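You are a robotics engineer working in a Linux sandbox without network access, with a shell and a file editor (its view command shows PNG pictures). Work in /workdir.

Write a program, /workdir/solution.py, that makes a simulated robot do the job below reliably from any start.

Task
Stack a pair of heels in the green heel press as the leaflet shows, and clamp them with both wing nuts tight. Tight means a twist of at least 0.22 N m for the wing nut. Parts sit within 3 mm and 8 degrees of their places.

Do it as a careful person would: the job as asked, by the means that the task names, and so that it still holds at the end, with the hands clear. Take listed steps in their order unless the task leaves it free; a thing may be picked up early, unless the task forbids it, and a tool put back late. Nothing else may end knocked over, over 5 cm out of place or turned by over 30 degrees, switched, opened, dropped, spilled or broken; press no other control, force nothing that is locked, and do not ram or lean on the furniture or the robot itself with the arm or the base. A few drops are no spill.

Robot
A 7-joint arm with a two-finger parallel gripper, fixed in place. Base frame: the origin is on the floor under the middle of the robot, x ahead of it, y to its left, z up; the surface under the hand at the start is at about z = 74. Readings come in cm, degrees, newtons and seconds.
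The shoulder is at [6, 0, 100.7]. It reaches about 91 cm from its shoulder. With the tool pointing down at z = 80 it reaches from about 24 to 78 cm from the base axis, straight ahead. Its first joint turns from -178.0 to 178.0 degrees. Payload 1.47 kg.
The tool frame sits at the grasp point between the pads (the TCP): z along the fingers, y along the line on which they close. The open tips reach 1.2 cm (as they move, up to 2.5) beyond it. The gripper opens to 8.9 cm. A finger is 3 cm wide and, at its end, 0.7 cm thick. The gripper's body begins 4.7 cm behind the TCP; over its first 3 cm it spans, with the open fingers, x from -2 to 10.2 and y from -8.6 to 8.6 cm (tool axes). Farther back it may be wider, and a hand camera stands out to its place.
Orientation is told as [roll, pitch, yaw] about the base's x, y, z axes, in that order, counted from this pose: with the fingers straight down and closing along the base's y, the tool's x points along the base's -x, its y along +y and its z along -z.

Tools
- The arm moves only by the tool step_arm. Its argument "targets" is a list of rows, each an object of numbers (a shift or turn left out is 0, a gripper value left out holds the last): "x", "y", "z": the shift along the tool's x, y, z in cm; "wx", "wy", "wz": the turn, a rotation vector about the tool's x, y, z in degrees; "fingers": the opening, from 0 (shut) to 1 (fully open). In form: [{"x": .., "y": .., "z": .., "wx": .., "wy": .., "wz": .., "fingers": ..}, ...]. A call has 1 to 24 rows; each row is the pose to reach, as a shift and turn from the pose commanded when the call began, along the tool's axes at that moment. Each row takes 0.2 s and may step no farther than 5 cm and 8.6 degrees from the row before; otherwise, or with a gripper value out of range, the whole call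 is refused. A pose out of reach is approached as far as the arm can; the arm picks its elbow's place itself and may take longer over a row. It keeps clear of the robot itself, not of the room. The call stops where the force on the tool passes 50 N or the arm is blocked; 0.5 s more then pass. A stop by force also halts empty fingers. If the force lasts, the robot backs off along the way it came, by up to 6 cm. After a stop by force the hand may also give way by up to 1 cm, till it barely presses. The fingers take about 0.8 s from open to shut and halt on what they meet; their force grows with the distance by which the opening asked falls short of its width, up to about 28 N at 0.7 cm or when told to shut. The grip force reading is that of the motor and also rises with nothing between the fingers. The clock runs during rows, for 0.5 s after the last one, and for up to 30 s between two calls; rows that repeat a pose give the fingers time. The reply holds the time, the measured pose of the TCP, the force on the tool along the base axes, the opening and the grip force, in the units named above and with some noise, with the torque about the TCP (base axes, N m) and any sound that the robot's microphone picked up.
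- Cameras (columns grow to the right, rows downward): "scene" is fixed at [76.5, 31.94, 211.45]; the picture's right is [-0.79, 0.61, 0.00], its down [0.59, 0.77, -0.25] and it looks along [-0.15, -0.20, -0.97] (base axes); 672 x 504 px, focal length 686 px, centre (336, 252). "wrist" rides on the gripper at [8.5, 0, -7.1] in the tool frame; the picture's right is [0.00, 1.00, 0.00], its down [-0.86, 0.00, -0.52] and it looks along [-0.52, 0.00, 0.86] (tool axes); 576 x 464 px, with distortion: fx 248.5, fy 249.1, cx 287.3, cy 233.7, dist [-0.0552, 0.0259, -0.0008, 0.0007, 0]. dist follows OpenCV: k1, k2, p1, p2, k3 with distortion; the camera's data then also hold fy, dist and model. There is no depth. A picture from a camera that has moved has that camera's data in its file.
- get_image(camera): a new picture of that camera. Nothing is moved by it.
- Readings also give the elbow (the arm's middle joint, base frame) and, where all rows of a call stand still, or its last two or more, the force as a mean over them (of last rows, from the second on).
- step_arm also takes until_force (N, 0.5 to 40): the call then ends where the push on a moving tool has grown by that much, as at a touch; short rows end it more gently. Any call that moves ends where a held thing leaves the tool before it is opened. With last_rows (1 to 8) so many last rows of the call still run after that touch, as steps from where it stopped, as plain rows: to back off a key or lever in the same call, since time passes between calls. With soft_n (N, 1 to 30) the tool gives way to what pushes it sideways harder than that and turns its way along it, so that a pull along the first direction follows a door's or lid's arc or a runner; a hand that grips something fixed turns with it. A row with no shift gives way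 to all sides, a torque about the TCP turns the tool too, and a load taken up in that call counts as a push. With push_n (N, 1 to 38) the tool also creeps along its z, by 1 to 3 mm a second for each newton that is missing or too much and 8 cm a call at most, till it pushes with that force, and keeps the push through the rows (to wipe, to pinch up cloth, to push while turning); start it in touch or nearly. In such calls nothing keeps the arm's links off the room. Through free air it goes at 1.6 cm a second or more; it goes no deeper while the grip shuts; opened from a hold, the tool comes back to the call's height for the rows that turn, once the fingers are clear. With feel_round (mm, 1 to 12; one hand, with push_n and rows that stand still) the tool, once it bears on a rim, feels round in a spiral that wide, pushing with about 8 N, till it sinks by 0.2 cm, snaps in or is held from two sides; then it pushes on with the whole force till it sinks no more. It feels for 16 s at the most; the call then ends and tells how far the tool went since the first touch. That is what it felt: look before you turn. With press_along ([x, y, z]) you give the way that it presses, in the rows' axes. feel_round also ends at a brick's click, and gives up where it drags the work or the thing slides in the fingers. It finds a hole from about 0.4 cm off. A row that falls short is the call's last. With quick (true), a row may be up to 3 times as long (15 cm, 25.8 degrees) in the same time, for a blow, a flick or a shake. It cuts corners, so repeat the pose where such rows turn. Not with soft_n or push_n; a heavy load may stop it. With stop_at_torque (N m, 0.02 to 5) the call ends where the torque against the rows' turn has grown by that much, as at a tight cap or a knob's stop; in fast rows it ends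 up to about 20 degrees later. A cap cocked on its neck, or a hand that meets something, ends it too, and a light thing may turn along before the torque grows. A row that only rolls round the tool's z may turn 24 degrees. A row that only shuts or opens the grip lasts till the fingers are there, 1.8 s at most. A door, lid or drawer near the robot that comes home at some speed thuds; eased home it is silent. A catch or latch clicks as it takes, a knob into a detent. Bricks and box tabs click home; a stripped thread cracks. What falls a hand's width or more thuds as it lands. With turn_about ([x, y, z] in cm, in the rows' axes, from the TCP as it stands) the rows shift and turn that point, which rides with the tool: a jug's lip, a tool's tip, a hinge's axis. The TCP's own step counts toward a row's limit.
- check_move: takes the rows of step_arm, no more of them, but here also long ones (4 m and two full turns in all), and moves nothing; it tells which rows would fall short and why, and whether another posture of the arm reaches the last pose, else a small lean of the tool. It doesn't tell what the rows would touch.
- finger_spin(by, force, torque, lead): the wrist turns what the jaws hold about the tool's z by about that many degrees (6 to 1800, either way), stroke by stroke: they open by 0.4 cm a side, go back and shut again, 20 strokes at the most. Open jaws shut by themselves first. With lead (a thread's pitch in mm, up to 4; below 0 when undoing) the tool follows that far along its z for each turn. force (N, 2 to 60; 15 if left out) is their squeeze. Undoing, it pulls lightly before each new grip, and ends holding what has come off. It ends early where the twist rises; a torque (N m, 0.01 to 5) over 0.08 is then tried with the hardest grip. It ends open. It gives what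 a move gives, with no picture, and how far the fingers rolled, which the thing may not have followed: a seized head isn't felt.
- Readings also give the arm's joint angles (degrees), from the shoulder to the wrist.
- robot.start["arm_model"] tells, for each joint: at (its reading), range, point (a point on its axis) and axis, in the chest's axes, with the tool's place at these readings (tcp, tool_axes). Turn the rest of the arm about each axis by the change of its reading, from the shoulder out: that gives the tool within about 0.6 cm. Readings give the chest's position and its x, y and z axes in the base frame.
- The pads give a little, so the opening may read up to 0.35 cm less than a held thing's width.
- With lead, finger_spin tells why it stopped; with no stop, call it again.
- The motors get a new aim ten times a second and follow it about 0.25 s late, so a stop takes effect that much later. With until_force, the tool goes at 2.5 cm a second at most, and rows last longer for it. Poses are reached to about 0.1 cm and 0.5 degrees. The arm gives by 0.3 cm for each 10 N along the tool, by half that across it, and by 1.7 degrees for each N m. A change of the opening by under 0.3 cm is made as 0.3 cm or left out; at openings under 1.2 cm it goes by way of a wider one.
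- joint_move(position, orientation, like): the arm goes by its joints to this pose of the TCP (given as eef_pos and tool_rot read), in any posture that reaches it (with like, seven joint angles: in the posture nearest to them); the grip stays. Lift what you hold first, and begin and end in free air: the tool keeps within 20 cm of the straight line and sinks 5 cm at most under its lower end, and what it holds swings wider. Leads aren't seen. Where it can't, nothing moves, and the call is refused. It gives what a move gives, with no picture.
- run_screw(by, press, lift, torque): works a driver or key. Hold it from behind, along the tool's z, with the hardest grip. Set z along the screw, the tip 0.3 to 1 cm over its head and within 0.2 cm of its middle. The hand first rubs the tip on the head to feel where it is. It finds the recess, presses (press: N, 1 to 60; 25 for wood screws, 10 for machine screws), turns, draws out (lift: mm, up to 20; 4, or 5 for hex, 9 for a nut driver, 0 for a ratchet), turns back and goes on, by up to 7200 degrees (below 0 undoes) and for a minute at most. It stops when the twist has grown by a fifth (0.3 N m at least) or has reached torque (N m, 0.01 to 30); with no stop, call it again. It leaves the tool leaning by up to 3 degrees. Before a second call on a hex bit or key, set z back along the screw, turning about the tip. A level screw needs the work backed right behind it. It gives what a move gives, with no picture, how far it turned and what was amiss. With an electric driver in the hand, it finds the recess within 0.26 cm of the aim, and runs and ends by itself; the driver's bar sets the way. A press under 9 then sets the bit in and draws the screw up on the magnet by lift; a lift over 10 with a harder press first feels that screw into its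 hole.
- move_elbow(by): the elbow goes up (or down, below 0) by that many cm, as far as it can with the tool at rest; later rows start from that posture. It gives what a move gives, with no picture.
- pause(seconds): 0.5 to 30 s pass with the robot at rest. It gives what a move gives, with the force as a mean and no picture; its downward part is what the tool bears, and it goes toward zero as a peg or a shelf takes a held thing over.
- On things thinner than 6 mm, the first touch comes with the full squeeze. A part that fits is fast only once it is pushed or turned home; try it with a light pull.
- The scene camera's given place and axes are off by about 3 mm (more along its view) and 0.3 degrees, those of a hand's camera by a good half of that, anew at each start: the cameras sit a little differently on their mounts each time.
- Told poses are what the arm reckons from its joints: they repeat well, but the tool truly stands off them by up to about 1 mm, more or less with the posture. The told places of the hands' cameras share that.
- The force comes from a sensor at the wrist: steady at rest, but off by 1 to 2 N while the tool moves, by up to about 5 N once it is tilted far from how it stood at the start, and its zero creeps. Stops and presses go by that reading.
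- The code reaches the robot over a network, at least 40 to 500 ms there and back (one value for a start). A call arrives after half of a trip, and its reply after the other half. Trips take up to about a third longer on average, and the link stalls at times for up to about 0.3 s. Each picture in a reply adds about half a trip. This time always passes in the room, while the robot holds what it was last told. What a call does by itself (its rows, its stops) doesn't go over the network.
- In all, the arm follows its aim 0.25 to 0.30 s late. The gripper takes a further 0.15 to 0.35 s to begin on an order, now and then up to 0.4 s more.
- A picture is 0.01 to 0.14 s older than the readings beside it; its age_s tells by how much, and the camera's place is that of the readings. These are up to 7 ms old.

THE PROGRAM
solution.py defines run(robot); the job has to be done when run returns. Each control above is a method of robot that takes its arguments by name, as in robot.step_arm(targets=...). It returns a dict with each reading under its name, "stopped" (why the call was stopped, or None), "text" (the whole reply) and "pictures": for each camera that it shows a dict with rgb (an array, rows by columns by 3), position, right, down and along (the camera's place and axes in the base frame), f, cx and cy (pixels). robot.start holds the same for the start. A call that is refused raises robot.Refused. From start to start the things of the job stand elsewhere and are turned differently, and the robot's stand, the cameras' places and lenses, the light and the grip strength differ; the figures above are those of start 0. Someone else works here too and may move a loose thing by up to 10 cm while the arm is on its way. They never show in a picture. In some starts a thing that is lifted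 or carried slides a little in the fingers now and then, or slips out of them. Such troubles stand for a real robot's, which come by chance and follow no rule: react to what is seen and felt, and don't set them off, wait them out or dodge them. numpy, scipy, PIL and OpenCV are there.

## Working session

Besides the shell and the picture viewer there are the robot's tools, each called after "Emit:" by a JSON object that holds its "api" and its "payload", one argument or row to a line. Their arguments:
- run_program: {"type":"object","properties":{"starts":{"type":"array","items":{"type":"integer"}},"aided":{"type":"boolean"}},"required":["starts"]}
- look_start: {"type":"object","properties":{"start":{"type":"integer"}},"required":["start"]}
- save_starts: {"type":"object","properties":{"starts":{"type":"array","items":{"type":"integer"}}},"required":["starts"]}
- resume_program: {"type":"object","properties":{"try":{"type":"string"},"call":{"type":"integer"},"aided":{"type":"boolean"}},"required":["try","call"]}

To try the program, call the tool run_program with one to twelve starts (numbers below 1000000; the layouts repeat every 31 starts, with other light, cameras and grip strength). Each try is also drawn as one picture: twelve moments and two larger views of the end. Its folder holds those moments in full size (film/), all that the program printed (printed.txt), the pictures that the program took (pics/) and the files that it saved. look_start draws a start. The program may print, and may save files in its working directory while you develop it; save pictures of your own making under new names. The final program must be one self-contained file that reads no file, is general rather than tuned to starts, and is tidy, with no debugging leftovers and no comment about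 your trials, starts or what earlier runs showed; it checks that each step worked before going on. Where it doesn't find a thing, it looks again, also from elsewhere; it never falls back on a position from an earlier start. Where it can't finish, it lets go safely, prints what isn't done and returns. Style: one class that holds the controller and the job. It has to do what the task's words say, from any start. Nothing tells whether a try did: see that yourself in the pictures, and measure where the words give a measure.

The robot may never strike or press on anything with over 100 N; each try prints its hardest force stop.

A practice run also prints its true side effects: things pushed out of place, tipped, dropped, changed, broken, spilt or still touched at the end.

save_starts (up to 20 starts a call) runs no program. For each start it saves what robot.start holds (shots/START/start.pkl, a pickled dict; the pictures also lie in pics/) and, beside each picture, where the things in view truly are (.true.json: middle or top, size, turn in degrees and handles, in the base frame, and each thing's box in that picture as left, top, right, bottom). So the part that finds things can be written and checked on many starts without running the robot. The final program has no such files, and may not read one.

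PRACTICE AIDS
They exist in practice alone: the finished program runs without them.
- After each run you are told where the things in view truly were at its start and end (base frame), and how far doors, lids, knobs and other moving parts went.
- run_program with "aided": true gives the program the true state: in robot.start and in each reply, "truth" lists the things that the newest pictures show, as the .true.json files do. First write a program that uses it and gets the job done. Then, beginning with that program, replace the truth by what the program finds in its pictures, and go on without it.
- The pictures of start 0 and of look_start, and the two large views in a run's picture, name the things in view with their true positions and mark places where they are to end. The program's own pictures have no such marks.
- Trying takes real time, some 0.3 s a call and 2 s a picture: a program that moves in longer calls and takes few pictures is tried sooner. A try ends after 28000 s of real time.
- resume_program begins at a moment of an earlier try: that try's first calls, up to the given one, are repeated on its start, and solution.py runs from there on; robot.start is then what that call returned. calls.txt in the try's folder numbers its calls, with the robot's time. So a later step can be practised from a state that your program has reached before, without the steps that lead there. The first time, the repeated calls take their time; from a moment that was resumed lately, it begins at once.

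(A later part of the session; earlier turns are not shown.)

```bash
cd /workdir && cat src/e_grasps.py && sed -n 1,330p src/f_job.py
```

```text
# ----------------------------------------------------------------------------- grasps

HOVER = 7.0
TIP_GAP = 0.08
OUT_LEAN, BACK_LEAN, SELF_RIGHTING = 63, 32, 28
FREE_RUNNING, SNUG, TIGHT = 0.09, 0.2, 0.42
LEAD_IN, ROUND_THE_WINGS, WING_PLAY = 0.33, 5.8, 10
SEARCH_OFFSETS = np.r_[[[0, 0]], circle((0, 0), 0.16, 6), circle((0, 0), 0.3, 9)]


def solids_of(kind, pose):
    return [solid(carry(pose, piece)) for piece in MODELS[kind].pieces]


def pinch(base, yaw, lean, roll, span, low, cost, final=False):
    """A grasp round the origin of `base`, with the lowest point of the pads `low` above it.

    `span` is the part's width between the pads at their first touch.
    A `final` grasp is one that is good enough to mount the part with.
    """
    tip = tip_reach(span)
    tool = hand(yaw, lean) @ turn(X, roll) @ shift(PAD_HALF * np.clip(lean / 36, -1, 1), 0, -tip)
    pads = box((-PAD_HALF, PAD_HALF), (-span / 2 - 0.72, span / 2 + 0.72), (tip,))
    tool = base @ raised(tool, low - carry(tool, pads)[:, 2].min())
    return SimpleNamespace(tool=tool, span=span, final=final,
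                           cost=cost + 0.25 * abs(lean) + 0.5 * abs(roll))


def layer_grasps(kind, pose):
    """Across a heel layer from breast to back, from side to side or from a corner."""
    model = MODELS[kind]
    rim = model.top[:, :2]
    back_centre = np.array([0, BREAST_Y + model.length - model.width / 2])
    ways = [((0, 0), 90, 0), ((0, 0.2), 0, 3)]
    for corner in model.outline[:2]:
        towards = back_centre - corner
        ways.append((back_centre, np.degrees(np.arctan2(towards[1], towards[0])), 8))
    grasps = []
    for (through, way, cost), skew in product(ways, (0, -10, 10, -20, 20)):
        if abs(skew) > 10 and cost < 8:
            continue
        base = shift(*through) @ turn(Z, way + skew)
        local = carry(inverse(base), level(rim, 0))
        touched = local[abs(local[:, 1]) < PAD_HALF + 0.3, 0]
        base = pose @ base @ shift((touched.max() + touched.min()) / 2)
        for yaw, lean in product((-90, 90), (0, 12, 25, 36, 48) if abs(skew) <= 10 else (0,)):
            grasps.append(pinch(base, yaw, lean, 0, np.ptp(touched), TIP_GAP,
                                cost + 0.6 * abs(skew), way == 90 and lean <= 12))
    return grasps


def bar_grasps(kind, pose):
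    """Across the caul or the bar, best a little off its middle, so that one hole stays in view."""
    model = MODELS[kind]
    return [pinch(pose @ turn(Z, yaw) @ shift(along), 0, lean, roll, model.width,
                  model.thickness - 0.72 - 0.02 * abs(roll), 2.5 * abs(along - 2), abs(along) < 5)
            for yaw, along, lean, roll in product((0, 180), (2, 4, 0, -2, -4, 6, -6),
                                                  (0, 12, 25, 36), (0, -7, 7, -14, 14))]


def is_rolled(pose):
    """Whether a nut lies with one wing up and the other on the bench."""
    return abs(pose[2, 0]) > 0.15


def nut_grasps(pose):
    """By the hub if it stands; if it lies, by the wing tips, so that it can be stood up."""
    if tilt(pose) < 45:
        return [pinch(pose, yaw + skew, lean, 0, WING_SPAN if yaw % 180 else 2 * HUB_RADIUS,
                      TIP_GAP if yaw % 180 or lean else 0.3, 0.6 * abs(skew) + yaw % 180 / 20,
                      not (yaw % 180 or lean or skew))
                for yaw, skew, lean in product((0, 90, 180, 270), (0, -12, 12), (0, 15, 30, 45))]
    under = under_nut(pose)
    grasps = [pinch(under, yaw + skew, lean, 0, 2.3 + 0.04 * abs(skew), TIP_GAP,
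                    15 + 0.6 * abs(skew))
              for yaw, skew, lean in product((0, 180), (0, -12, 12), (0, 15, 30, 45))]
    if not is_rolled(pose):
        ways = [(90, lean, 0.45) for lean in (OUT_LEAN, 55, 45, 32, 15, 0)]
        ways += [(-90, -10, -0.2), (-90, 0, -0.15)] + [(-90, lean, 0.45) for lean in (15, 30, 45)]
        for yaw, lean, back in ways:
            left = max(tilt(pose) - (lean + BACK_LEAN if yaw > 0 else OUT_LEAN - lean), 0)
            grasps.append(pinch(under @ shift(y=-back), yaw, lean, 0, WING_SPAN, TIP_GAP,
                                0.8 * min(left, 30) - 0.25 * abs(lean), left < SELF_RIGHTING))
    return grasps


def makeshift_grasps(kind, pose):
    """From any side and on any bit of a small part, for where there is little room."""
    points = carry(pose, MODELS[kind].skin)
    under = shift(*points.mean(0)[:2], points[:, 2].min())
    grasps = []
    for yaw, lean, roll, back in product(range(0, 360, 15), range(-45, 61, 15), (0, -8, 8),
                                         (0, 1, 2, -1, -2)):
        base = under @ turn(Z, yaw) @ shift(back)
        local = carry(inverse(pinch(base, 0, lean, 0, 3, TIP_GAP, 0).tool), points)
        local = local[(abs(local[:, 0]) < PAD_HALF) & (local[:, 2] < tip_reach(3))]
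        if len(local) < 10:
            continue
        left, right = local[local[:, 1].argsort()[[0, -1]]]
        span, middle = right[1] - left[1], (right[1] + left[1]) / 2
        slant = np.hypot(*(right - left)[::2]) / span
        if span > 0.8 and span * abs(roll) < 26:
            grasps.append(pinch(base @ shift(y=-middle), 0, lean, roll, span, TIP_GAP,
                                25 + 8 * abs(back) + 25 * slant))
    return grasps


def ways_to_rest(kind):
    """How a part may be set down on a place: its pose when let go, its pose at rest, a cost."""
    ways = [(UPRIGHT, UPRIGHT, 0)]
    if kind == NUT:
        for side, rock in product((-1, 1), (8, 16, 22, SELF_RIGHTING)):
            rim = shift(y=-side * HUB_RADIUS)
            ways.append((rim @ turn(X, side * rock) @ inverse(rim), UPRIGHT, 3 * rock))
        ways += [(rest @ turn(Z, half), rest, 500)
                 for rest, half in product((ON_ITS_SIDE, WINGS_DOWN), (0, 180))]
    return [(turn(Z, yaw) @ release, turn(Z, yaw) @ rest, cost)
            for yaw in range(0, 360, 15) for release, rest, cost in ways]


def grasps_for(kind, pose):
    if kind == NUT:
        return nut_grasps(pose)
    return layer_grasps(kind, pose) if kind in LAYERS else bar_grasps(kind, pose)


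def finger_gap(tool, opening, obstacles):
    return gaps(carry(tool, finger_probes(opening)), obstacles).min()


def arm_gap(joints, obstacles):
    balls = arm_balls(joints)
    return (np.minimum(gaps(balls[:, :3], obstacles), balls[:, 2] - BENCH_Z) - balls[:, 3]).min()


def working_posture(tool, obstacles, hover=HOVER):
    """A posture for a tool pose that is clear of everything and can be come down to, or None."""
    above = posture(raised(tool, hover))
    joints = None if above is None else posture(tool, above)
    if joints is None or abs(joints - above)[1::2].max() > 30 or strain(joints) > 90:
        return None
    return joints if min(arm_gap(joints, obstacles), arm_gap(above, obstacles)) > 0.3 else None


def bearing(pose):
    """The direction in which a place lies from the shoulder."""
    x, y, _ = pose[:3, 3] - SHOULDER
    return np.degrees(np.arctan2(y, x))


def on_stud(stud, roll, height=0.0):
    """The tool pose that holds a nut on a stud by its hub, the wrist rolled clockwise by `roll`."""
    tips = BAR_TOP - STUD_TOP + 0.45 + height
    return shift(*carry(stud, (0, 0, tips + tip_reach(2 * HUB_RADIUS)))) @ hand(bearing(stud) - roll)


def entry_height(kind, seat, press):
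    """How far above its seat a part meets the tips of its pins or studs."""
    return press[2, 3] + (PIN_TOP if kind in LAYERS else STUD_TOP) - seat[2, 3]


# -------------------------------------------------------------------------------- job

MAP_CELL, MAP_HALF = 0.5, 100
SURVEY_PLACES = ((17, 8), (17, -15), (-17, -15), (-17, 8))
FARTHER_PLACES = ((0, 9), (0, -14), (-27, 20), (27, 20), (28, -5), (-32, -3), (0, -30),
                  (-26, -28), (24, -28))


class Mishap(Exception):
    """A step that did not work."""


class HeelPressJob:
    def __init__(self, robot):
        self.robot = robot
        self.mount, self.chance = np.eye(4), np.random.default_rng(0)
        self.press = self.rack = self.held = None
        self.leaflets, self.loose, self.stacked = [], [], []
        self.bad_grasps, self.trail = [], []
        self.bare = np.zeros((int(2 * MAP_HALF / MAP_CELL) + 1,) * 2, np.int8)
        self.clutter = self.bare < 0
        self.note(robot.start)

    # ---- controller

    def note(self, reply):
        """Take over the readings of a reply; tell why its call was stopped, if it was."""
        axes = Rotation.from_euler("xyz", reply["tool_rot"], degrees=True).as_matrix()
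        self.tool = frame(axes, reply["eef_pos"]) @ TOOL_DOWN
        self.joints = np.array(reply["joint angles"], float)
        self.opening = reply["grip_width"]
        self.force = np.array(reply["wrist_force"], float)
        self.torque = np.array(reply["wrist_torque"], float)
        if self.held is not None and self.opening < self.held.width * 0.6 - 0.2:
            kind, self.held = self.held.kind, None
            raise Mishap(f"the {kind} slipped out of the fingers")
        return reply["stopped"]

    def run_rows(self, steps, opening=None, **options):
        """Go through shifts and turns, given in the tool's own axes, in one call."""
        rows = [dict(zip(("x", "y", "z", "wx", "wy", "wz"), map(float, step))) for step in steps]
        if opening is not None:
            for row in rows:
                row["fingers"] = float(np.clip(opening / FULL_OPENING, 0, 1))
        try:
            return self.note(self.robot.step_arm(targets=rows, **options))
        except self.robot.Refused as refusal:
            raise Mishap(f"a move was refused ({refusal})") from None

    def glide(self, goal, step=2.0, **options):
        """Move straight to a tool pose; tell why it stopped short, if it did."""
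        while True:
            way = untwist(inverse(self.tool) @ goal)
            count = int(max(np.linalg.norm(way[:3]) / step, np.linalg.norm(way[3:]) / 7)) + 1
            shares = np.minimum(np.arange(1, min(count + 1, 24) + 1) / count, 1)
            stopped = self.run_rows(shares[:, None] * way, **options)
            if stopped or count <= 24:
                return stopped

    def lower(self, height, step, force):
        """Bring the tool straight down to a height; tell whether it met something first."""
        return bool(self.glide(raised(self.tool, height - self.tool[2, 3]), step,
                               until_force=force))

    def rise(self, height):
        self.glide(raised(self.tool, height), 1.5)

    def set_fingers(self, opening):
        self.run_rows(np.zeros((1, 6)), opening)

    def move_joints(self, joints):
        """Go straight to a posture by the joints; tell whether the robot agreed to it."""
        path = np.array([forward(q)[:3, 3] for q in np.linspace(self.joints, joints, 9)])
        swing = np.linalg.norm(path - np.linspace(path[0], path[-1], 9), axis=1).max()
        if swing > 14 or path[:, 2].min() < min(path[0, 2], path[-1, 2]) - 3:
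            return self.move_joints((self.joints + joints) / 2) and self.move_joints(joints)
        goal = forward(joints)
        angles = Rotation.from_matrix((goal @ TOOL_DOWN)[:3, :3]).as_euler("xyz", degrees=True)
        try:
            reply = self.robot.joint_move(position=goal[:3, 3].tolist(),
                                          orientation=angles.tolist(), like=joints.tolist())
        except self.robot.Refused:
            return False
        if self.note(reply):
            raise Mishap("the arm was stopped on its way")
        return True

    def obstacles(self, without=()):
        """All that is known to stand on the bench, and the robot's own column."""
        solids = [solid(prism(circle(SHOULDER[:2], 7.5), BENCH_Z, SHOULDER[2] + 5))]
        if self.press is None:
            return bundle([solid(prism(rectangle(200, 200), BENCH_Z, BENCH_Z + 28))])
        solids += solids_of(PRESS, self.press)
        if self.rack is not None:
            solids += solids_of(RACK, self.rack)
        for card in self.leaflets:
            solids += solids_of(LEAFLET, card)
            solids.append(solid(carry(card, box((-150, 150), (20, 90), (0, 100)))))
        for part in self.loose + self.stacked:
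            if not any(part is other for other in without):
                solids += solids_of(part.kind, part.pose)
        return bundle(solids)

    def clearance(self, joints, obstacles):
        """The least gap round the arm, the fingers and what they hold, in a posture."""
        points = finger_probes(self.opening)
        if self.held is not None:
            points = np.r_[points, carry(self.held.grip, MODELS[self.held.kind].skin)]
        points = carry(forward(joints), points)
        return min(gaps(points, obstacles).min(), points[:, 2].min() - BENCH_Z,
                   arm_gap(joints, obstacles) + 0.5)

    def route(self, goal, detour):
        """Postures that lead to a goal posture clear of everything, or None."""
        obstacles = self.obstacles()
        ends = [self.clearance(joints, obstacles) for joints in (self.joints, goal)]

        def clear(first, last, margin):
            count = int(abs(last - first).max() / 2.5) + 3
            return all(self.clearance(joints, obstacles) > margin
                       for joints in np.linspace(first, last, count)[1:-1])

        def ways_up(joints, margin):
            tool = forward(joints)
            inward = unit((SHOULDER - tool[:3, 3]) * (1, 1, 0))
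            ways = [(0, [])]
            for height, pull in product((4, 8, 14, 22, 30), (0, 0.4)):
                via = posture(shift(*(height * (UP + pull * inward))) @ tool, joints)
                if (via is not None and abs(via - joints).max() < 70 and ways[-1][0] < height
                        and clear(joints, via, min(margin - 0.3, 1.5))):
                    ways.append((height, [via]))
            return ways

        if not detour and min(ends) > 1 and clear(self.joints, goal, min(min(ends) - 0.1, 2.0)):
            return [goal]
        outs, backs = ways_up(self.joints, ends[0]), ways_up(goal, ends[1])
        for (_, out), (_, back) in sorted(product(outs, backs), key=lambda p: p[0][0] + p[1][0]):
            if not detour and clear(([self.joints] + out)[-1], (back + [goal])[0], 1.8):
                return out + back + [goal]
        for spread in np.linspace(5, 45, 150):
            out, back = (ways[self.chance.integers(len(ways))][1] for ways in (outs, backs))
            first, last = ([self.joints] + out)[-1], (back + [goal])[0]
            via = (first + (last - first) * self.chance.random(7)
                   + self.chance.normal(0, spread, 7) * (1, 0.6, 0.3, 0.6, 0.3, 0.3, 0))
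            via = via.clip(*JOINT_RANGE.T)
            if (self.clearance(via, obstacles) > 5
                    and clear(first, via, 1.8) and clear(via, last, 1.8)):
                return out + [via] + back + [goal]
        return None

    def travel(self, goal):
        """Go to a posture by a clear route; tell whether that could be done.

        Where there is none, the arm first goes back along the way it last came.
        """
        refused = False
        for _ in range(0 if goal is None else 7):
            route = self.route(goal, refused)
            if route is not None:
                self.trail = [self.joints] + route[:-1]
                if all(self.move_joints(joints) for joints in route):
                    return True
                refused, self.trail = True, []
            elif not (self.trail and self.can_retrace() and self.move_joints(self.trail.pop())):
                break
        return False

    def can_retrace(self):
        obstacles = self.obstacles()
        return all(self.clearance(joints, obstacles) > 0.5
                   for joints in np.linspace(self.joints, self.trail[-1], 30)[5:])

    # ---- looking

    def picture(self):
        reply = self.robot.get_image(camera="wrist")
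        return make_view(reply["pictures"]["wrist"], self.mount, self.tool, self.opening)

    def scene_picture(self):
        return make_view(self.robot.get_image(camera="scene")["pictures"]["scene"])

    def aim_camera(self, target, distance, yaws=range(0, 360, 30), leans=(31, 15, 45, 0)):
        """Bring the wrist camera to look at a point; tell whether that could be done."""
        obstacles, options = self.obstacles(), []
        for yaw, lean in product(yaws, leans):
            tool = hand(yaw, lean)
            tool[:3, 3] = target - carry(tool, CAMERA_AT + distance * CAMERA_LOOK)
            joints = posture(tool)
            if joints is not None and self.clearance(joints, obstacles) > 2.5:
                options.append((strain(joints) + 0.3 * abs(joints - self.joints).max()
                                + 3 * abs(lean - leans[0]), joints))
        options.sort(key=lambda option: option[0])
        return any(self.travel(joints) for _, joints in options[:5])

    def find_press(self):
        """Find the press and the leaflets; then calibrate the wrist camera on the press."""
        views = [make_view(self.robot.start["pictures"]["scene"]),
                 make_view(self.robot.start["pictures"]["wrist"], None, self.tool, self.opening)]
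        elsewhere = [(45, 0), (35, -35), (35, 35), (0, -45), (0, 45)]
        while self.press is None:
            for guess in [pose for view in views for _, pose in spot_press(view)][:4]:
                if self.aim_camera(guess[:3, 3], 46):
                    views = [self.scene_picture(), self.picture()]
                    self.press = confirm_press(views[1], guess)
                if self.press is not None:
                    break
            else:
                if not elsewhere:
                    raise Mishap("the heel press was not found")
                self.aim_camera(np.r_[elsewhere.pop(0), BENCH_Z], 50)
                views = [self.scene_picture(), self.picture()]
        self.leaflets = spot_leaflets(views, self.press)
        plate, close = carry(self.press, (0, 0, PLATE_TOP)), []
        for yaw in heading(self.press) + np.array([0, 90, 180, 270]):
            if self.aim_camera(plate, 20, (yaw - 20, yaw, yaw + 20), (15, 0, 31)):
                close.append(self.picture())
        self.press = fit(views[1:] + close, PRESS, self.press, (0.5, 0.5, 0.15, 0, 0, 1),
                         reaches=(7, 5, 4, 3, 2.5, 2, 2),
                         mount_spread=(0.2, 0.2, 0.25, 0.2, 0.2, 0.2))
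        self.mount = inverse(views[1].told) @ views[1].eye
        for view in views[1:] + close:
            self.observe(view)

    def observe(self, view=None):
        """Bring what is known of the loose parts up to date with a wrist picture."""
        view = view or self.picture()
        centre = on_level(view, view.centre, BENCH_Z)
        half = min(view.eye[2, 3] - BENCH_Z + 6, 34)
        covered = [(LEAFLET, card) for card in self.leaflets] + [(PRESS, self.press)]
        covered += [(part.kind, part.pose) for part in self.stacked]
        if self.held is not None:
            covered.append((self.held.kind, self.tool @ self.held.grip))
        for kind, pose in covered:
            hide_thing(view, kind, pose)
        rest = copy(view)
        for kind, bottoms in ((CAUL, (0, RACK_TOP)), (BAR, (RACK_TOP, 0))):
            if self.needed(kind):
                self.merge(view, [kind], spot_bars(view, kind, centre, half,
                                                   BENCH_Z + np.array(bottoms)))
        for part in self.parts(CAUL) + self.parts(BAR):
            hide_thing(rest, part.kind, part.pose)
        kinds = [kind for kind in LAYERS if self.needed(kind)]
        if kinds:
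            self.merge(rest, kinds, spot_layers(rest, centre, half, BENCH_Z))
        self.merge(rest, [NUT], spot_nuts(rest, centre, half, BENCH_Z))
        self.find_rack(rest)
        self.map_bench(copy(rest), centre, half)

    def parts(self, kind):
        return [part for part in self.loose if part.kind == kind]

    def needed(self, kind):
        """How many parts of a kind should still be lying about."""
        taken = self.stacked + [self.held] * (self.held is not None)
        return WANTED[kind] - sum(part.kind == kind for part in taken)

    def merge(self, view, kinds, found):
        """Update the loose parts of some kinds with their sightings in one picture."""
        for kind in kinds:
            fresh = [part for part in found if part.kind == kind]
            for old in self.parts(kind):
                agree, seen = support(view, kind, old.pose)
                new = next((part for part in fresh if apart(part.pose, old.pose) < 2), None)
                if new is not None:
                    fresh = [part for part in fresh if part is not new]
                    vars(old).update(vars(better_of(old, new)))
                elif seen > 0.7 and agree < 0.3 and not lingers(view, old):
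                    self.forget(old)
            for new in fresh:
                known = self.parts(kind)
                if len(known) >= self.needed(kind) > 0:
                    old = min(known, key=lambda part: apart(part.pose, new.pose))
                    if new.trust < min(old.trust, 0.7):
                        continue
                    self.forget(old)
                self.loose.append(new)

    def forget(self, part):
        self.loose = [other for other in self.loose if other is not part]

    def find_rack(self, view):
        """Follow the rest that the bar lies on."""
        guesses = [] if self.rack is None else [self.rack]
        for bar in self.parts(BAR):
            under = shift(*bar.pose[:2, 3], BENCH_Z) @ turn(Z, heading(bar.pose))
            guesses += sorted((under @ shift(y=side * RACK_AHEAD) for side in (-1, 1)),
                              key=lambda pose: apart(pose, self.press))
        if self.rack is None and guesses:
            self.rack = guesses[0]
        rated = []
        for guess in guesses:
            pose = fit([view], RACK, guess, (0.3, 0.3, 0, 0, 0, 1.5))
            agree, seen = support(view, RACK, pose)
            if agree > 0.55 and seen > 0.3:
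                rated.append((agree * seen, pose))
        if rated:
            self.rack = max(rated, key=lambda entry: entry[0])[1]

    def map_bench(self, view, centre, half):
        """Mark where a picture shows bare bench (1) and where something unknown (-1)."""
        for part in self.loose:
            hide_thing(view, part.kind, part.pose, 0.5)
        if self.rack is not None:
            hide_thing(view, RACK, self.rack, 0.5)
        middle = np.round(centre[:2] / MAP_CELL) * MAP_CELL
        tones, seen, points = plan_view(view, np.r_[middle, BENCH_Z], half, MAP_CELL)
        bare = looks_bare(tones, seen)
        seen &= (abs(points[..., :2]) < MAP_HALF).all(2)
        self.bare[self.map_cells(points[seen])] = np.where(bare[seen], 1, -1)
        bench = cv2.morphologyEx((self.bare > 0).astype(np.uint8), cv2.MORPH_OPEN, np.ones((7, 7)))
        if bench.any():
            cv2.fillConvexPoly(bench, cv2.convexHull(cv2.findNonZero(bench)), 1)
        self.clutter = (cv2.erode(bench, np.ones((3, 3))) > 0) & (self.bare < 0)

    @staticmethod
    def map_cells(points):
        cells = np.round((points[..., :2].clip(-MAP_HALF, MAP_HALF) + MAP_HALF) / MAP_CELL)
        return cells[..., 1].astype(int), cells[..., 0].astype(int)

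    def look_at(self, point, distance=30):
        if self.aim_camera(point, distance):
            self.observe()

    def survey(self):
        for place in SURVEY_PLACES:
            self.look_at(carry(self.press, (*place, 0)), 32)

    def search(self, kind):
        """Look from more places, and under the caul, until all parts of a kind are known."""
        def done():
```

```bash
cd /workdir && sed -n 330,801p src/f_job.py
```

```text
        def done():
            return len(self.parts(kind)) >= self.needed(kind)

        for caul in [] if done() else self.parts(CAUL):
            if caul.pose[2, 3] > BENCH_Z + 0.2:
                self.move_away(caul)
        for place in FARTHER_PLACES + SURVEY_PLACES:
            if not done():
                self.look_at(carry(self.press, (*place, 0)), 26)

    # ---- picking up and setting down

    def seats(self, kind):
        """The poses in which the next part of a kind may end."""
        taken = [part.pose for part in self.stacked if part.kind == kind]
        height = PLATE_TOP + LAYER_THICKNESS * (LAYERS.index(kind) if kind in LAYERS else 5)
        if kind in LAYERS:
            seats = [self.press @ shift(x, HEEL_Y, height) for x in (-HEEL_X, HEEL_X)]
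        elif kind == NUT:
            seats = [self.press @ shift(x, 0, STUD_TOP) for x in (-STUD_X, STUD_X)]
        else:
            height += MODELS[CAUL].thickness * (kind == BAR)
            seats = [self.press @ shift(z=height) @ turn(Z, yaw) for yaw in (0, 180)]
        return [seat for seat in seats if all(apart(seat, pose) > 2 for pose in taken)]

    def best_seat(self, kind, grip, span, obstacles):
        """The seat that is easiest to reach with a grip, with its posture and cost; or None."""
        options = []
        for seat in self.seats(kind):
            tool = seat @ inverse(grip)
            joints = working_posture(tool, obstacles, entry_height(kind, seat, self.press) + 2)
            if joints is not None and finger_gap(raised(tool, 0.5), span + 1.2, obstacles) > 0.2:
                cost = 0.1 * strain(joints) + 3 * max(0, 2 - arm_gap(joints, obstacles))
                options.append(SimpleNamespace(pose=seat, joints=joints, cost=cost))
        return min(options, key=lambda option: option.cost, default=None)

    def risk(self, joints, opening):
        """A cost for coming low over places where something unknown shows on the bench."""
        fingers = carry(forward(joints), finger_probes(opening))
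        balls = arm_balls(joints)
        balls = balls[balls[:, 2] - balls[:, 3] < BENCH_Z + 8]
        rims = balls[:, None, :2] + balls[:, None, 3:] * circle((0, 0), 0.7, 6)
        points = np.r_[fingers[fingers[:, 2] < BENCH_Z + 4.5, :2], rims.reshape(-1, 2)]
        return min(2 * self.clutter[self.map_cells(points)].sum(), 30)

    def best_grasp(self, kind, pose, grasps, obstacles):
        """The best of some grasps that fits in among the obstacles, or None."""
        if gaps(carry(pose, MODELS[kind].skin) + (0, 0, 0.5), obstacles).min() < -0.5:
            return None
        best = None
        for grasp in grasps:
            if apart(grasp.tool, self.tool) < 2.5 and alike(raised(grasp.tool, HOVER), self.tool):
                grasp.cost -= 10
        for grasp in sorted(grasps, key=lambda g: g.cost + 40 * (not g.final)):
            cost = grasp.cost + 40 * (not grasp.final)
            if best is not None and cost >= best.cost:
                break
            for spare in (1.5, 1.1, 0.7):
                grasp.opening = min(grasp.span + spare, FULL_OPENING)
                gap = min(finger_gap(grasp.tool, grasp.opening, obstacles),
                          finger_gap(grasp.tool, grasp.span, obstacles))
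                if gap > 0.2 + 0.2 * spare:
                    break
            joints = working_posture(grasp.tool, obstacles) if gap > 0.15 else None
            if joints is None:
                continue
            cost += (10 * (1.5 - spare) + 25 * max(0, 0.6 - gap) + (strain(joints) / 17) ** 2
                     + self.risk(joints, grasp.opening)
                     + 50 * sum(alike(grasp.tool, tool) for tool in self.bad_grasps))
            if grasp.final and kind != NUT:
                seat = self.best_seat(kind, inverse(grasp.tool) @ pose, grasp.span, obstacles)
                grasp.final = seat is not None
                cost += seat.cost if grasp.final else 40
            if best is None or cost < best.cost:
                best, grasp.cost, grasp.joints = grasp, cost, joints
        return best

    def plan_for(self, part, *without):
        """The grasp to take a part with, were some other parts not there; or None."""
        kind, pose, obstacles = part.kind, part.pose, self.obstacles((part,) + without)
        grasp = self.best_grasp(kind, pose, grasps_for(kind, pose), obstacles)
        if kind not in (CAUL, BAR) and (grasp is None or grasp.cost > 75):
            grasps = grasps_for(kind, pose) + makeshift_grasps(kind, pose)
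            grasp = self.best_grasp(kind, pose, grasps, obstacles)
        return grasp

    def pick(self, part):
        """Take up a part, after a last look at it from just above."""
        for _ in range(7):
            grasp = self.plan_for(part)
            if grasp is None:
                raise Mishap(f"the {part.kind} cannot be got at")
            hover = raised(grasp.tool, HOVER)
            if alike(self.tool, hover):
                return self.close_on(part, grasp)
            if not self.travel(posture(hover, grasp.joints)):
                self.bad_grasps += [grasp.tool] * 2
                continue
            self.observe()
            if not any(part is other for other in self.loose):
                raise Mishap(f"the {part.kind} is no longer where it was")
        raise Mishap(f"the {part.kind} was not made out well enough")

    def close_on(self, part, grasp):
        self.glide(raised(grasp.tool, 3.5), opening=grasp.opening)
        self.set_fingers(grasp.opening)
        lowest = carry(grasp.tool, finger_probes(grasp.span))[:, 2].min() - BENCH_Z
        swing = (tip_reach(grasp.span - 0.2) - tip_reach(self.opening)) * -grasp.tool[2, 2]
        height = grasp.tool[2, 3]
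        self.bad_grasps.append(grasp.tool)
        blocked = self.glide(raised(grasp.tool, 0.3), 0.4, until_force=4)
        if not blocked and lowest < 0.4 and part.kind not in (CAUL, BAR):
            if self.lower(height - lowest - swing - 0.5, 0.12, 4):
                height = self.tool[2, 3] + swing + lowest
            blocked = height > grasp.tool[2, 3] + 0.4
        if blocked:
            raise Mishap(f"the fingers met something beside the {part.kind}")
        self.glide(raised(grasp.tool, height - grasp.tool[2, 3]))
        self.set_fingers(0)
        if not 0.5 * grasp.span < self.opening < grasp.span + 0.8:
            self.set_fingers(grasp.opening + 0.5)
            raise Mishap(f"the fingers missed the {part.kind}")
        self.forget(part)
        self.held = SimpleNamespace(kind=part.kind, width=self.opening, final=grasp.final,
                                    grip=inverse(grasp.tool) @ part.pose)
        self.rise(4.5)
        self.check_grip()
        self.bad_grasps.pop()

    def check_grip(self):
        """See how the part sits in the fingers; tell how far it has shifted since last seen."""
        held, view = self.held, self.picture()
        pose, agree = fit_in_hand(view, held.kind, self.tool, held.grip)
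        if agree < 0.45:
            held.final = False
            return 0.0
        before, held.grip = held.grip, inverse(self.tool) @ pose
        points = MODELS[held.kind].skin
        return np.linalg.norm(carry(held.grip, points) - carry(before, points), axis=1).max()

    def resting_places(self, margin):
        """Tool poses that lay the held part `margin` clear of all else, each with its rest."""
        kind, obstacles = self.held.kind, self.obstacles()
        room = cv2.distanceTransform((self.bare > 0).astype(np.uint8), cv2.DIST_L2, 3) * MAP_CELL
        places = box(np.arange(-70, 80, 2.5), np.arange(-70, 70, 2.5), (BENCH_Z,))
        reach = np.linalg.norm((places - SHOULDER)[:, :2], axis=1)
        keep = (reach > 28) & (reach < 67) & (room[self.map_cells(places)] > 2)
        places, reach = places[keep], reach[keep]
        effort = (np.linalg.norm((places - self.tool[:3, 3])[:, :2], axis=1) + abs(reach - 48)
                  + 0.5 * np.linalg.norm(places - self.press[:3, 3], axis=1)
                  - 3 * np.minimum(room[self.map_cells(places)], 11))
        options = []
        for release, rest, cost in ways_to_rest(kind):
            tool = release @ inverse(self.held.grip)
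            drop = max(0, 0.05 - carry(tool, finger_probes(self.opening))[:, 2].min())
            if tool[2, 2] > -0.4 or drop > 0.7:
                continue
            points = places[:, None] + carry(rest, MODELS[kind].skin[::3]) * (1, 1, 0)
            costs = (effort + cost + 60 * drop
                     + 0.05 * np.linalg.norm(untwist(inverse(self.tool) @ tool)[3:]))
            options += [(costs[i], places[i], raised(tool, drop), rest)
                        for i in np.nonzero(room[self.map_cells(points)].min(1) > 0.7)[0]]
        for _, place, tool, rest in sorted(options, key=lambda option: option[0]):
            footprint = level((place + carry(rest, MODELS[kind].skin))[:, :2], BENCH_Z - 3)
            if gaps(footprint, obstacles).min() > margin:
                yield shift(*place) @ tool, shift(*place) @ rest

    def ways_down(self, margin, choosy):
        """Ways to set the held part down; if `choosy`, so that it can be taken up properly."""
        kind, obstacles, checks = self.held.kind, self.obstacles(), 0
        for tool, pose in islice(self.resting_places(margin), 3000):
            if finger_gap(tool, self.opening + 1.6, obstacles) < 0.6:
                continue
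            joints = working_posture(tool, obstacles, 4)
            if joints is None or self.risk(joints, self.opening) > 6:
                continue
            if choosy:
                checks += 1
                if checks > 250:
                    return
                grasps = [grasp for grasp in grasps_for(kind, pose) if grasp.final]
                again = strain(joints) < 60 and self.best_grasp(kind, pose, grasps, obstacles)
                if not again or again.cost > 30:
                    continue
            yield tool, pose, posture(raised(tool, 4), joints)

    def set_down(self):
        """Lay the held part on the bench, out of the way."""
        for margin, choosy in ((4.0, True), (1.2, True), (1.0, False)):
            for tool, pose, above in islice(self.ways_down(margin, choosy), 3):
                if self.travel(above):
                    return self.release_at(pose, tool)
        raise Mishap(f"there is no free place for the {self.held.kind}")

    def release_at(self, pose, tool):
        if not self.glide(raised(tool, 0.7), 0.5, until_force=4):
            self.lower(tool[2, 3] - 1.0, 0.12, 4)
        kind = self.held.kind
        self.let_go(1.6)
        self.loose.append(SimpleNamespace(kind=kind, pose=pose, views=[], trust=0.1))
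        self.rise(HOVER)
        self.observe()

    def let_go(self, spare):
        self.held = None
        self.set_fingers(self.opening + spare)

    def move_away(self, part, depth=0):
        """Set a part down elsewhere and look at the place where it lay."""
        place = part.pose[:3, 3].copy()
        self.take(part, depth)
        self.set_down()
        self.look_at(place, 26)

    def take(self, part, depth=0):
        """Pick up a part, first moving away a neighbour that blocks it."""
        if self.plan_for(part) is None and depth < 2:
            near = sorted((other for other in self.loose if other is not part
                           and apart(other.pose, part.pose) < 17),
                          key=lambda other: apart(other.pose, part.pose) + 20 * (other.kind == BAR))
            for other in near:
                if self.plan_for(part, other) is not None:
                    self.move_away(other, depth + 1)
                    break
        self.pick(part)

    def fetch(self, kind):
        """Take up the part of a kind that is easiest to get."""
        if not self.parts(kind):
            self.search(kind)
        if not self.parts(kind):
            raise Mishap(f"no {kind} was found")
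        plans = [(self.plan_for(part), part) for part in self.parts(kind)]
        part = min(plans, key=lambda plan: plan[0].cost if plan[0] else 1e3)[1]
        if kind == NUT:
            self.inspect_nut(part)
            if is_rolled(part.pose) and self.press_wings(part):
                self.inspect_nut(part)
        self.take(part)

    def inspect_nut(self, nut):
        """Look at a nut along its bore, which shows how it lies."""
        yaws = heading(under_nut(nut.pose)) + np.array([90, -90, 60, -60, 120, -120])
        if self.aim_camera(carry(nut.pose, (0, 0, 1.15)), 18, yaws, (0, 12)):
            self.observe()
        if not any(nut is part for part in self.loose):
            raise Mishap("the wing nut is no longer where it was")

    def press_wings(self, nut):
        """Tip both wings of a rolled nut onto the bench; tell whether there was room for it."""
        obstacles = self.obstacles((nut,))
        for yaw in (-90, 90):
            tool = pinch(under_nut(nut.pose) @ shift(y=-0.65 - PAD_HALF), yaw, 0, 0, 2.7, 0.3, 0).tool
            joints = working_posture(tool, obstacles)
            if joints is None or finger_gap(tool, 2.7, obstacles) < 0.3:
                continue
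            if self.travel(posture(raised(tool, HOVER), joints)):
                self.glide(raised(tool, 2.5), opening=2.7)
                self.glide(tool, 0.12, until_force=4)
                self.rise(HOVER)
                nut.views, nut.trust = [], 0.1
                return True
        return False

    # ---- mounting

    def line_up(self, seat, height):
        """Hold the part level above its seat, as it is seen to sit in the fingers now."""
        for _ in range(3):
            self.glide(raised(seat, height) @ inverse(self.held.grip))
            if self.check_grip() < 0.15:
                break

    def feel_for_hole(self):
        """Press the held part down gently and slide it round until it sinks."""
        self.run_rows(np.zeros((3, 6)), push_n=6, feel_round=3,
                      press_along=(-self.tool[2, :3]).tolist())

    def thread_on(self, seat):
        """Bring the held part down over its pins or studs; tell whether it is home."""
        kind = self.held.kind
        entry = entry_height(kind, seat.pose, self.press)
        above = raised(seat.pose, entry + 2) @ inverse(self.held.grip)
        if not self.travel(posture(above, seat.joints)):
            return False
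        for offset in SEARCH_OFFSETS[:3 if kind in LAYERS else None]:
            self.line_up(seat.pose, entry + 0.8)
            if not self.held.final:
                return False
            tool = shift(*offset) @ seat.pose @ inverse(self.held.grip)
            self.glide(raised(tool, entry + 0.35))
            if not self.glide(raised(tool, entry - 0.7), 0.08, until_force=3):
                break
            if kind in LAYERS:
                self.feel_for_hole()
                if self.tool[2, 3] < tool[2, 3] + entry - 0.6:
                    break
            self.rise(1.0)
        else:
            return False
        if self.tool[2, 3] > tool[2, 3] + 0.4:
            if not self.lower(tool[2, 3] + 0.4, 0.35, 14):
                self.lower(tool[2, 3] - 0.6, 0.1, 9)
        return self.tool[2, 3] < tool[2, 3] + 0.4

    def stack(self, kind):
        """One go at getting a flat part onto the press."""
        self.fetch(kind)
        seat = self.best_seat(kind, self.held.grip, self.opening, self.obstacles())
        if not (self.held.final and seat is not None and self.thread_on(seat)):
            return self.put_aside()
        self.let_go(1.3)
        self.stacked.append(SimpleNamespace(kind=kind, pose=seat.pose))
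        self.rise(HOVER)
        view = self.picture()
        pose = fit([view], kind, seat.pose, (0.1, 0.1, 0.3, 0, 0, 2))
        if support(view, kind, pose)[0] < 0.4 or colour_gap(face_tones(view, kind, pose), kind) > 4:
            self.stacked.pop()
            raise Mishap(f"the {kind} is not on the press")

    def wrist_roll(self):
        return (bearing(self.tool) - heading(self.tool) + 180) % 360 - 180

    def roll_wrist(self, roll, step, **options):
        """Turn the hand about its own axis to a roll; tell why it stopped short, if it did."""
        angle = roll - self.wrist_roll()
        count = int(abs(angle) / step) + 1
        for calls in np.array_split(np.ones(count), count // 24 + 1):
            steps = np.cumsum(calls)[:, None] * (0, 0, 0, 0, 0, angle / count)
            stopped = self.run_rows(steps, **options)
            if stopped:
                break
        return stopped

    def go_over_stud(self, stud, roll):
        joints = posture(on_stud(stud, 0, 5.5))
        if joints is None or not self.travel(np.r_[joints[:6], joints[6] + roll]):
            raise Mishap("a stud cannot be reached")

    def screw_on(self):
        """One go at getting a wing nut onto the thread of a free stud."""
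        self.fetch(NUT)
        if not (self.held.final and self.held.width < 2 and self.catch_thread()):
            self.put_aside()

    def catch_thread(self):
        """Set the held nut on a stud, turn it and pull at it; tell whether it stays there."""
        stud = min(self.seats(NUT), key=lambda seat: apart(seat, self.tool))
        self.go_over_stud(stud, -155)
        seat = shift(*stud[:3, 3]) @ turn(Z, heading(self.tool @ self.held.grip))
        self.line_up(seat, 0.8)
        if not self.held.final or self.held.grip[2, 2] > -0.98:
            return False
        tool = seat @ inverse(self.held.grip)
        self.glide(raised(tool, 0.4))
        self.lower(tool[2, 3] - 0.8, 0.08, 3)
        self.feel_for_hole()
        if not 0.15 < tool[2, 3] - self.tool[2, 3] < 0.8:
            return False
        self.roll_wrist(100, 8, push_n=6, turn_about=self.held.grip[:3, 3].tolist())
        height = self.tool[2, 3]
        self.glide(raised(self.tool, 1.0), 0.08, until_force=10)
        if self.tool[2, 3] > height + 0.35:
            return False
        gap = STUD_TOP - BAR_TOP - LEAD_IN - THREAD_PITCH * 255 / 360
        self.stacked.append(SimpleNamespace(kind=NUT, stud=stud, pose=raised(stud, -0.8), gap=gap,
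                                            roll=self.wrist_roll() - WING_PLAY))
        self.let_go(ROUND_THE_WINGS - self.opening)
        self.rise(HOVER)
        return True

    def grip_hub(self, nut):
        """Wind the wrist back and grip a nut on its stud; give the torque read before gripping."""
        roll = (nut.roll + 120) % 180 - 120
        tool = on_stud(nut.stud, roll)
        if apart(self.tool, tool) < 1 and self.tool[2, 3] < tool[2, 3] + 1:
            self.roll_wrist(roll, 23)
        else:
            self.clear_press()
            self.set_fingers(ROUND_THE_WINGS)
            self.go_over_stud(nut.stud, roll)
            if self.glide(raised(tool, 0.3), 0.5, until_force=5):
                raise Mishap("the fingers met something beside a stud")
        self.glide(tool)
        zero = self.torque[2]
        self.set_fingers(0)
        if abs(self.opening - 2 * HUB_RADIUS) > 0.6:
            self.set_fingers(ROUND_THE_WINGS)
            raise Mishap("the fingers did not close on the hub of a wing nut")
        return zero

    def stroke(self, nut, torque, angle):
        """Turn a nut by up to an angle, slowly where it goes hard; tell whether it met the torque."""
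        zero = self.grip_hub(nut)
        start = self.wrist_roll()
        end = min(start + angle + WING_PLAY, 110)
        stopped = met = False
        for _ in range(30):
            if met or (self.wrist_roll() > end - 2 and not stopped):
                break
            load = self.torque[2] - zero
            hard = stopped or load > FREE_RUNNING - 0.02
            step = 0.7 if hard else 12 if nut.gap > 0.1 else 2.5
            roll = self.wrist_roll() + 23 * step
            stopped = bool(self.roll_wrist(
                roll if hard else min(roll, end), step,
                stop_at_torque=max(torque - load, 0.03) if hard else FREE_RUNNING))
            met = hard and stopped
        nut.roll = self.wrist_roll() - WING_PLAY
        nut.gap -= THREAD_PITCH * (nut.roll - start) / 360
        self.set_fingers(ROUND_THE_WINGS)
        return met

    def clamp(self):
        """Run both nuts down to just above the bar, then tighten them by turns."""
        nuts = [part for part in self.stacked[::-1] if part.kind == NUT]
        for nut in nuts:
            for _ in range(16):
                angle = (nut.gap - 0.05) / THREAD_PITCH * 360
                if angle < 15 or self.stroke(nut, TIGHT, angle):
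                    break
        for torque in (SNUG, TIGHT, TIGHT):
            for _ in range(14):
                nuts.reverse()
                if all([self.stroke(nut, torque, 60) for nut in nuts]):
                    break
            else:
                raise Mishap("the wing nuts did not come tight")

    def put_aside(self):
        if self.held is not None:
            self.clear_press()
            self.set_down()

    def clear_press(self):
        """Rise until fingers and part are above the pins and studs, if they are among them."""
        if apart(self.tool, self.press) < 16:
            lowest = self.tool[2, 3] - 3
            self.rise(max(self.press[2, 3] + STUD_TOP + 1.5 - lowest, 0.5))

    # ---- the whole job

    def install(self, kind):
        """Keep at it until all parts of a kind are in place."""
        for _ in range(14):
            if not self.needed(kind) and self.held is None:
                return
            try:
                self.screw_on() if kind == NUT else self.stack(kind)
            except Mishap as mishap:
                print(f"Trying again: {mishap}.")
                self.recover()
        raise Mishap(f"the {kind} could not be put in place")

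    def recover(self):
        self.rise(5)
        self.put_aside()
        self.observe()

    def run(self):
        self.find_press()
        self.survey()
        for kind in LAYERS:
            self.search(kind)
        for kind in WANTED:
            self.install(kind)
        self.clamp()
        self.rise(15)


def run(robot):
    HeelPressJob(robot).run()
```

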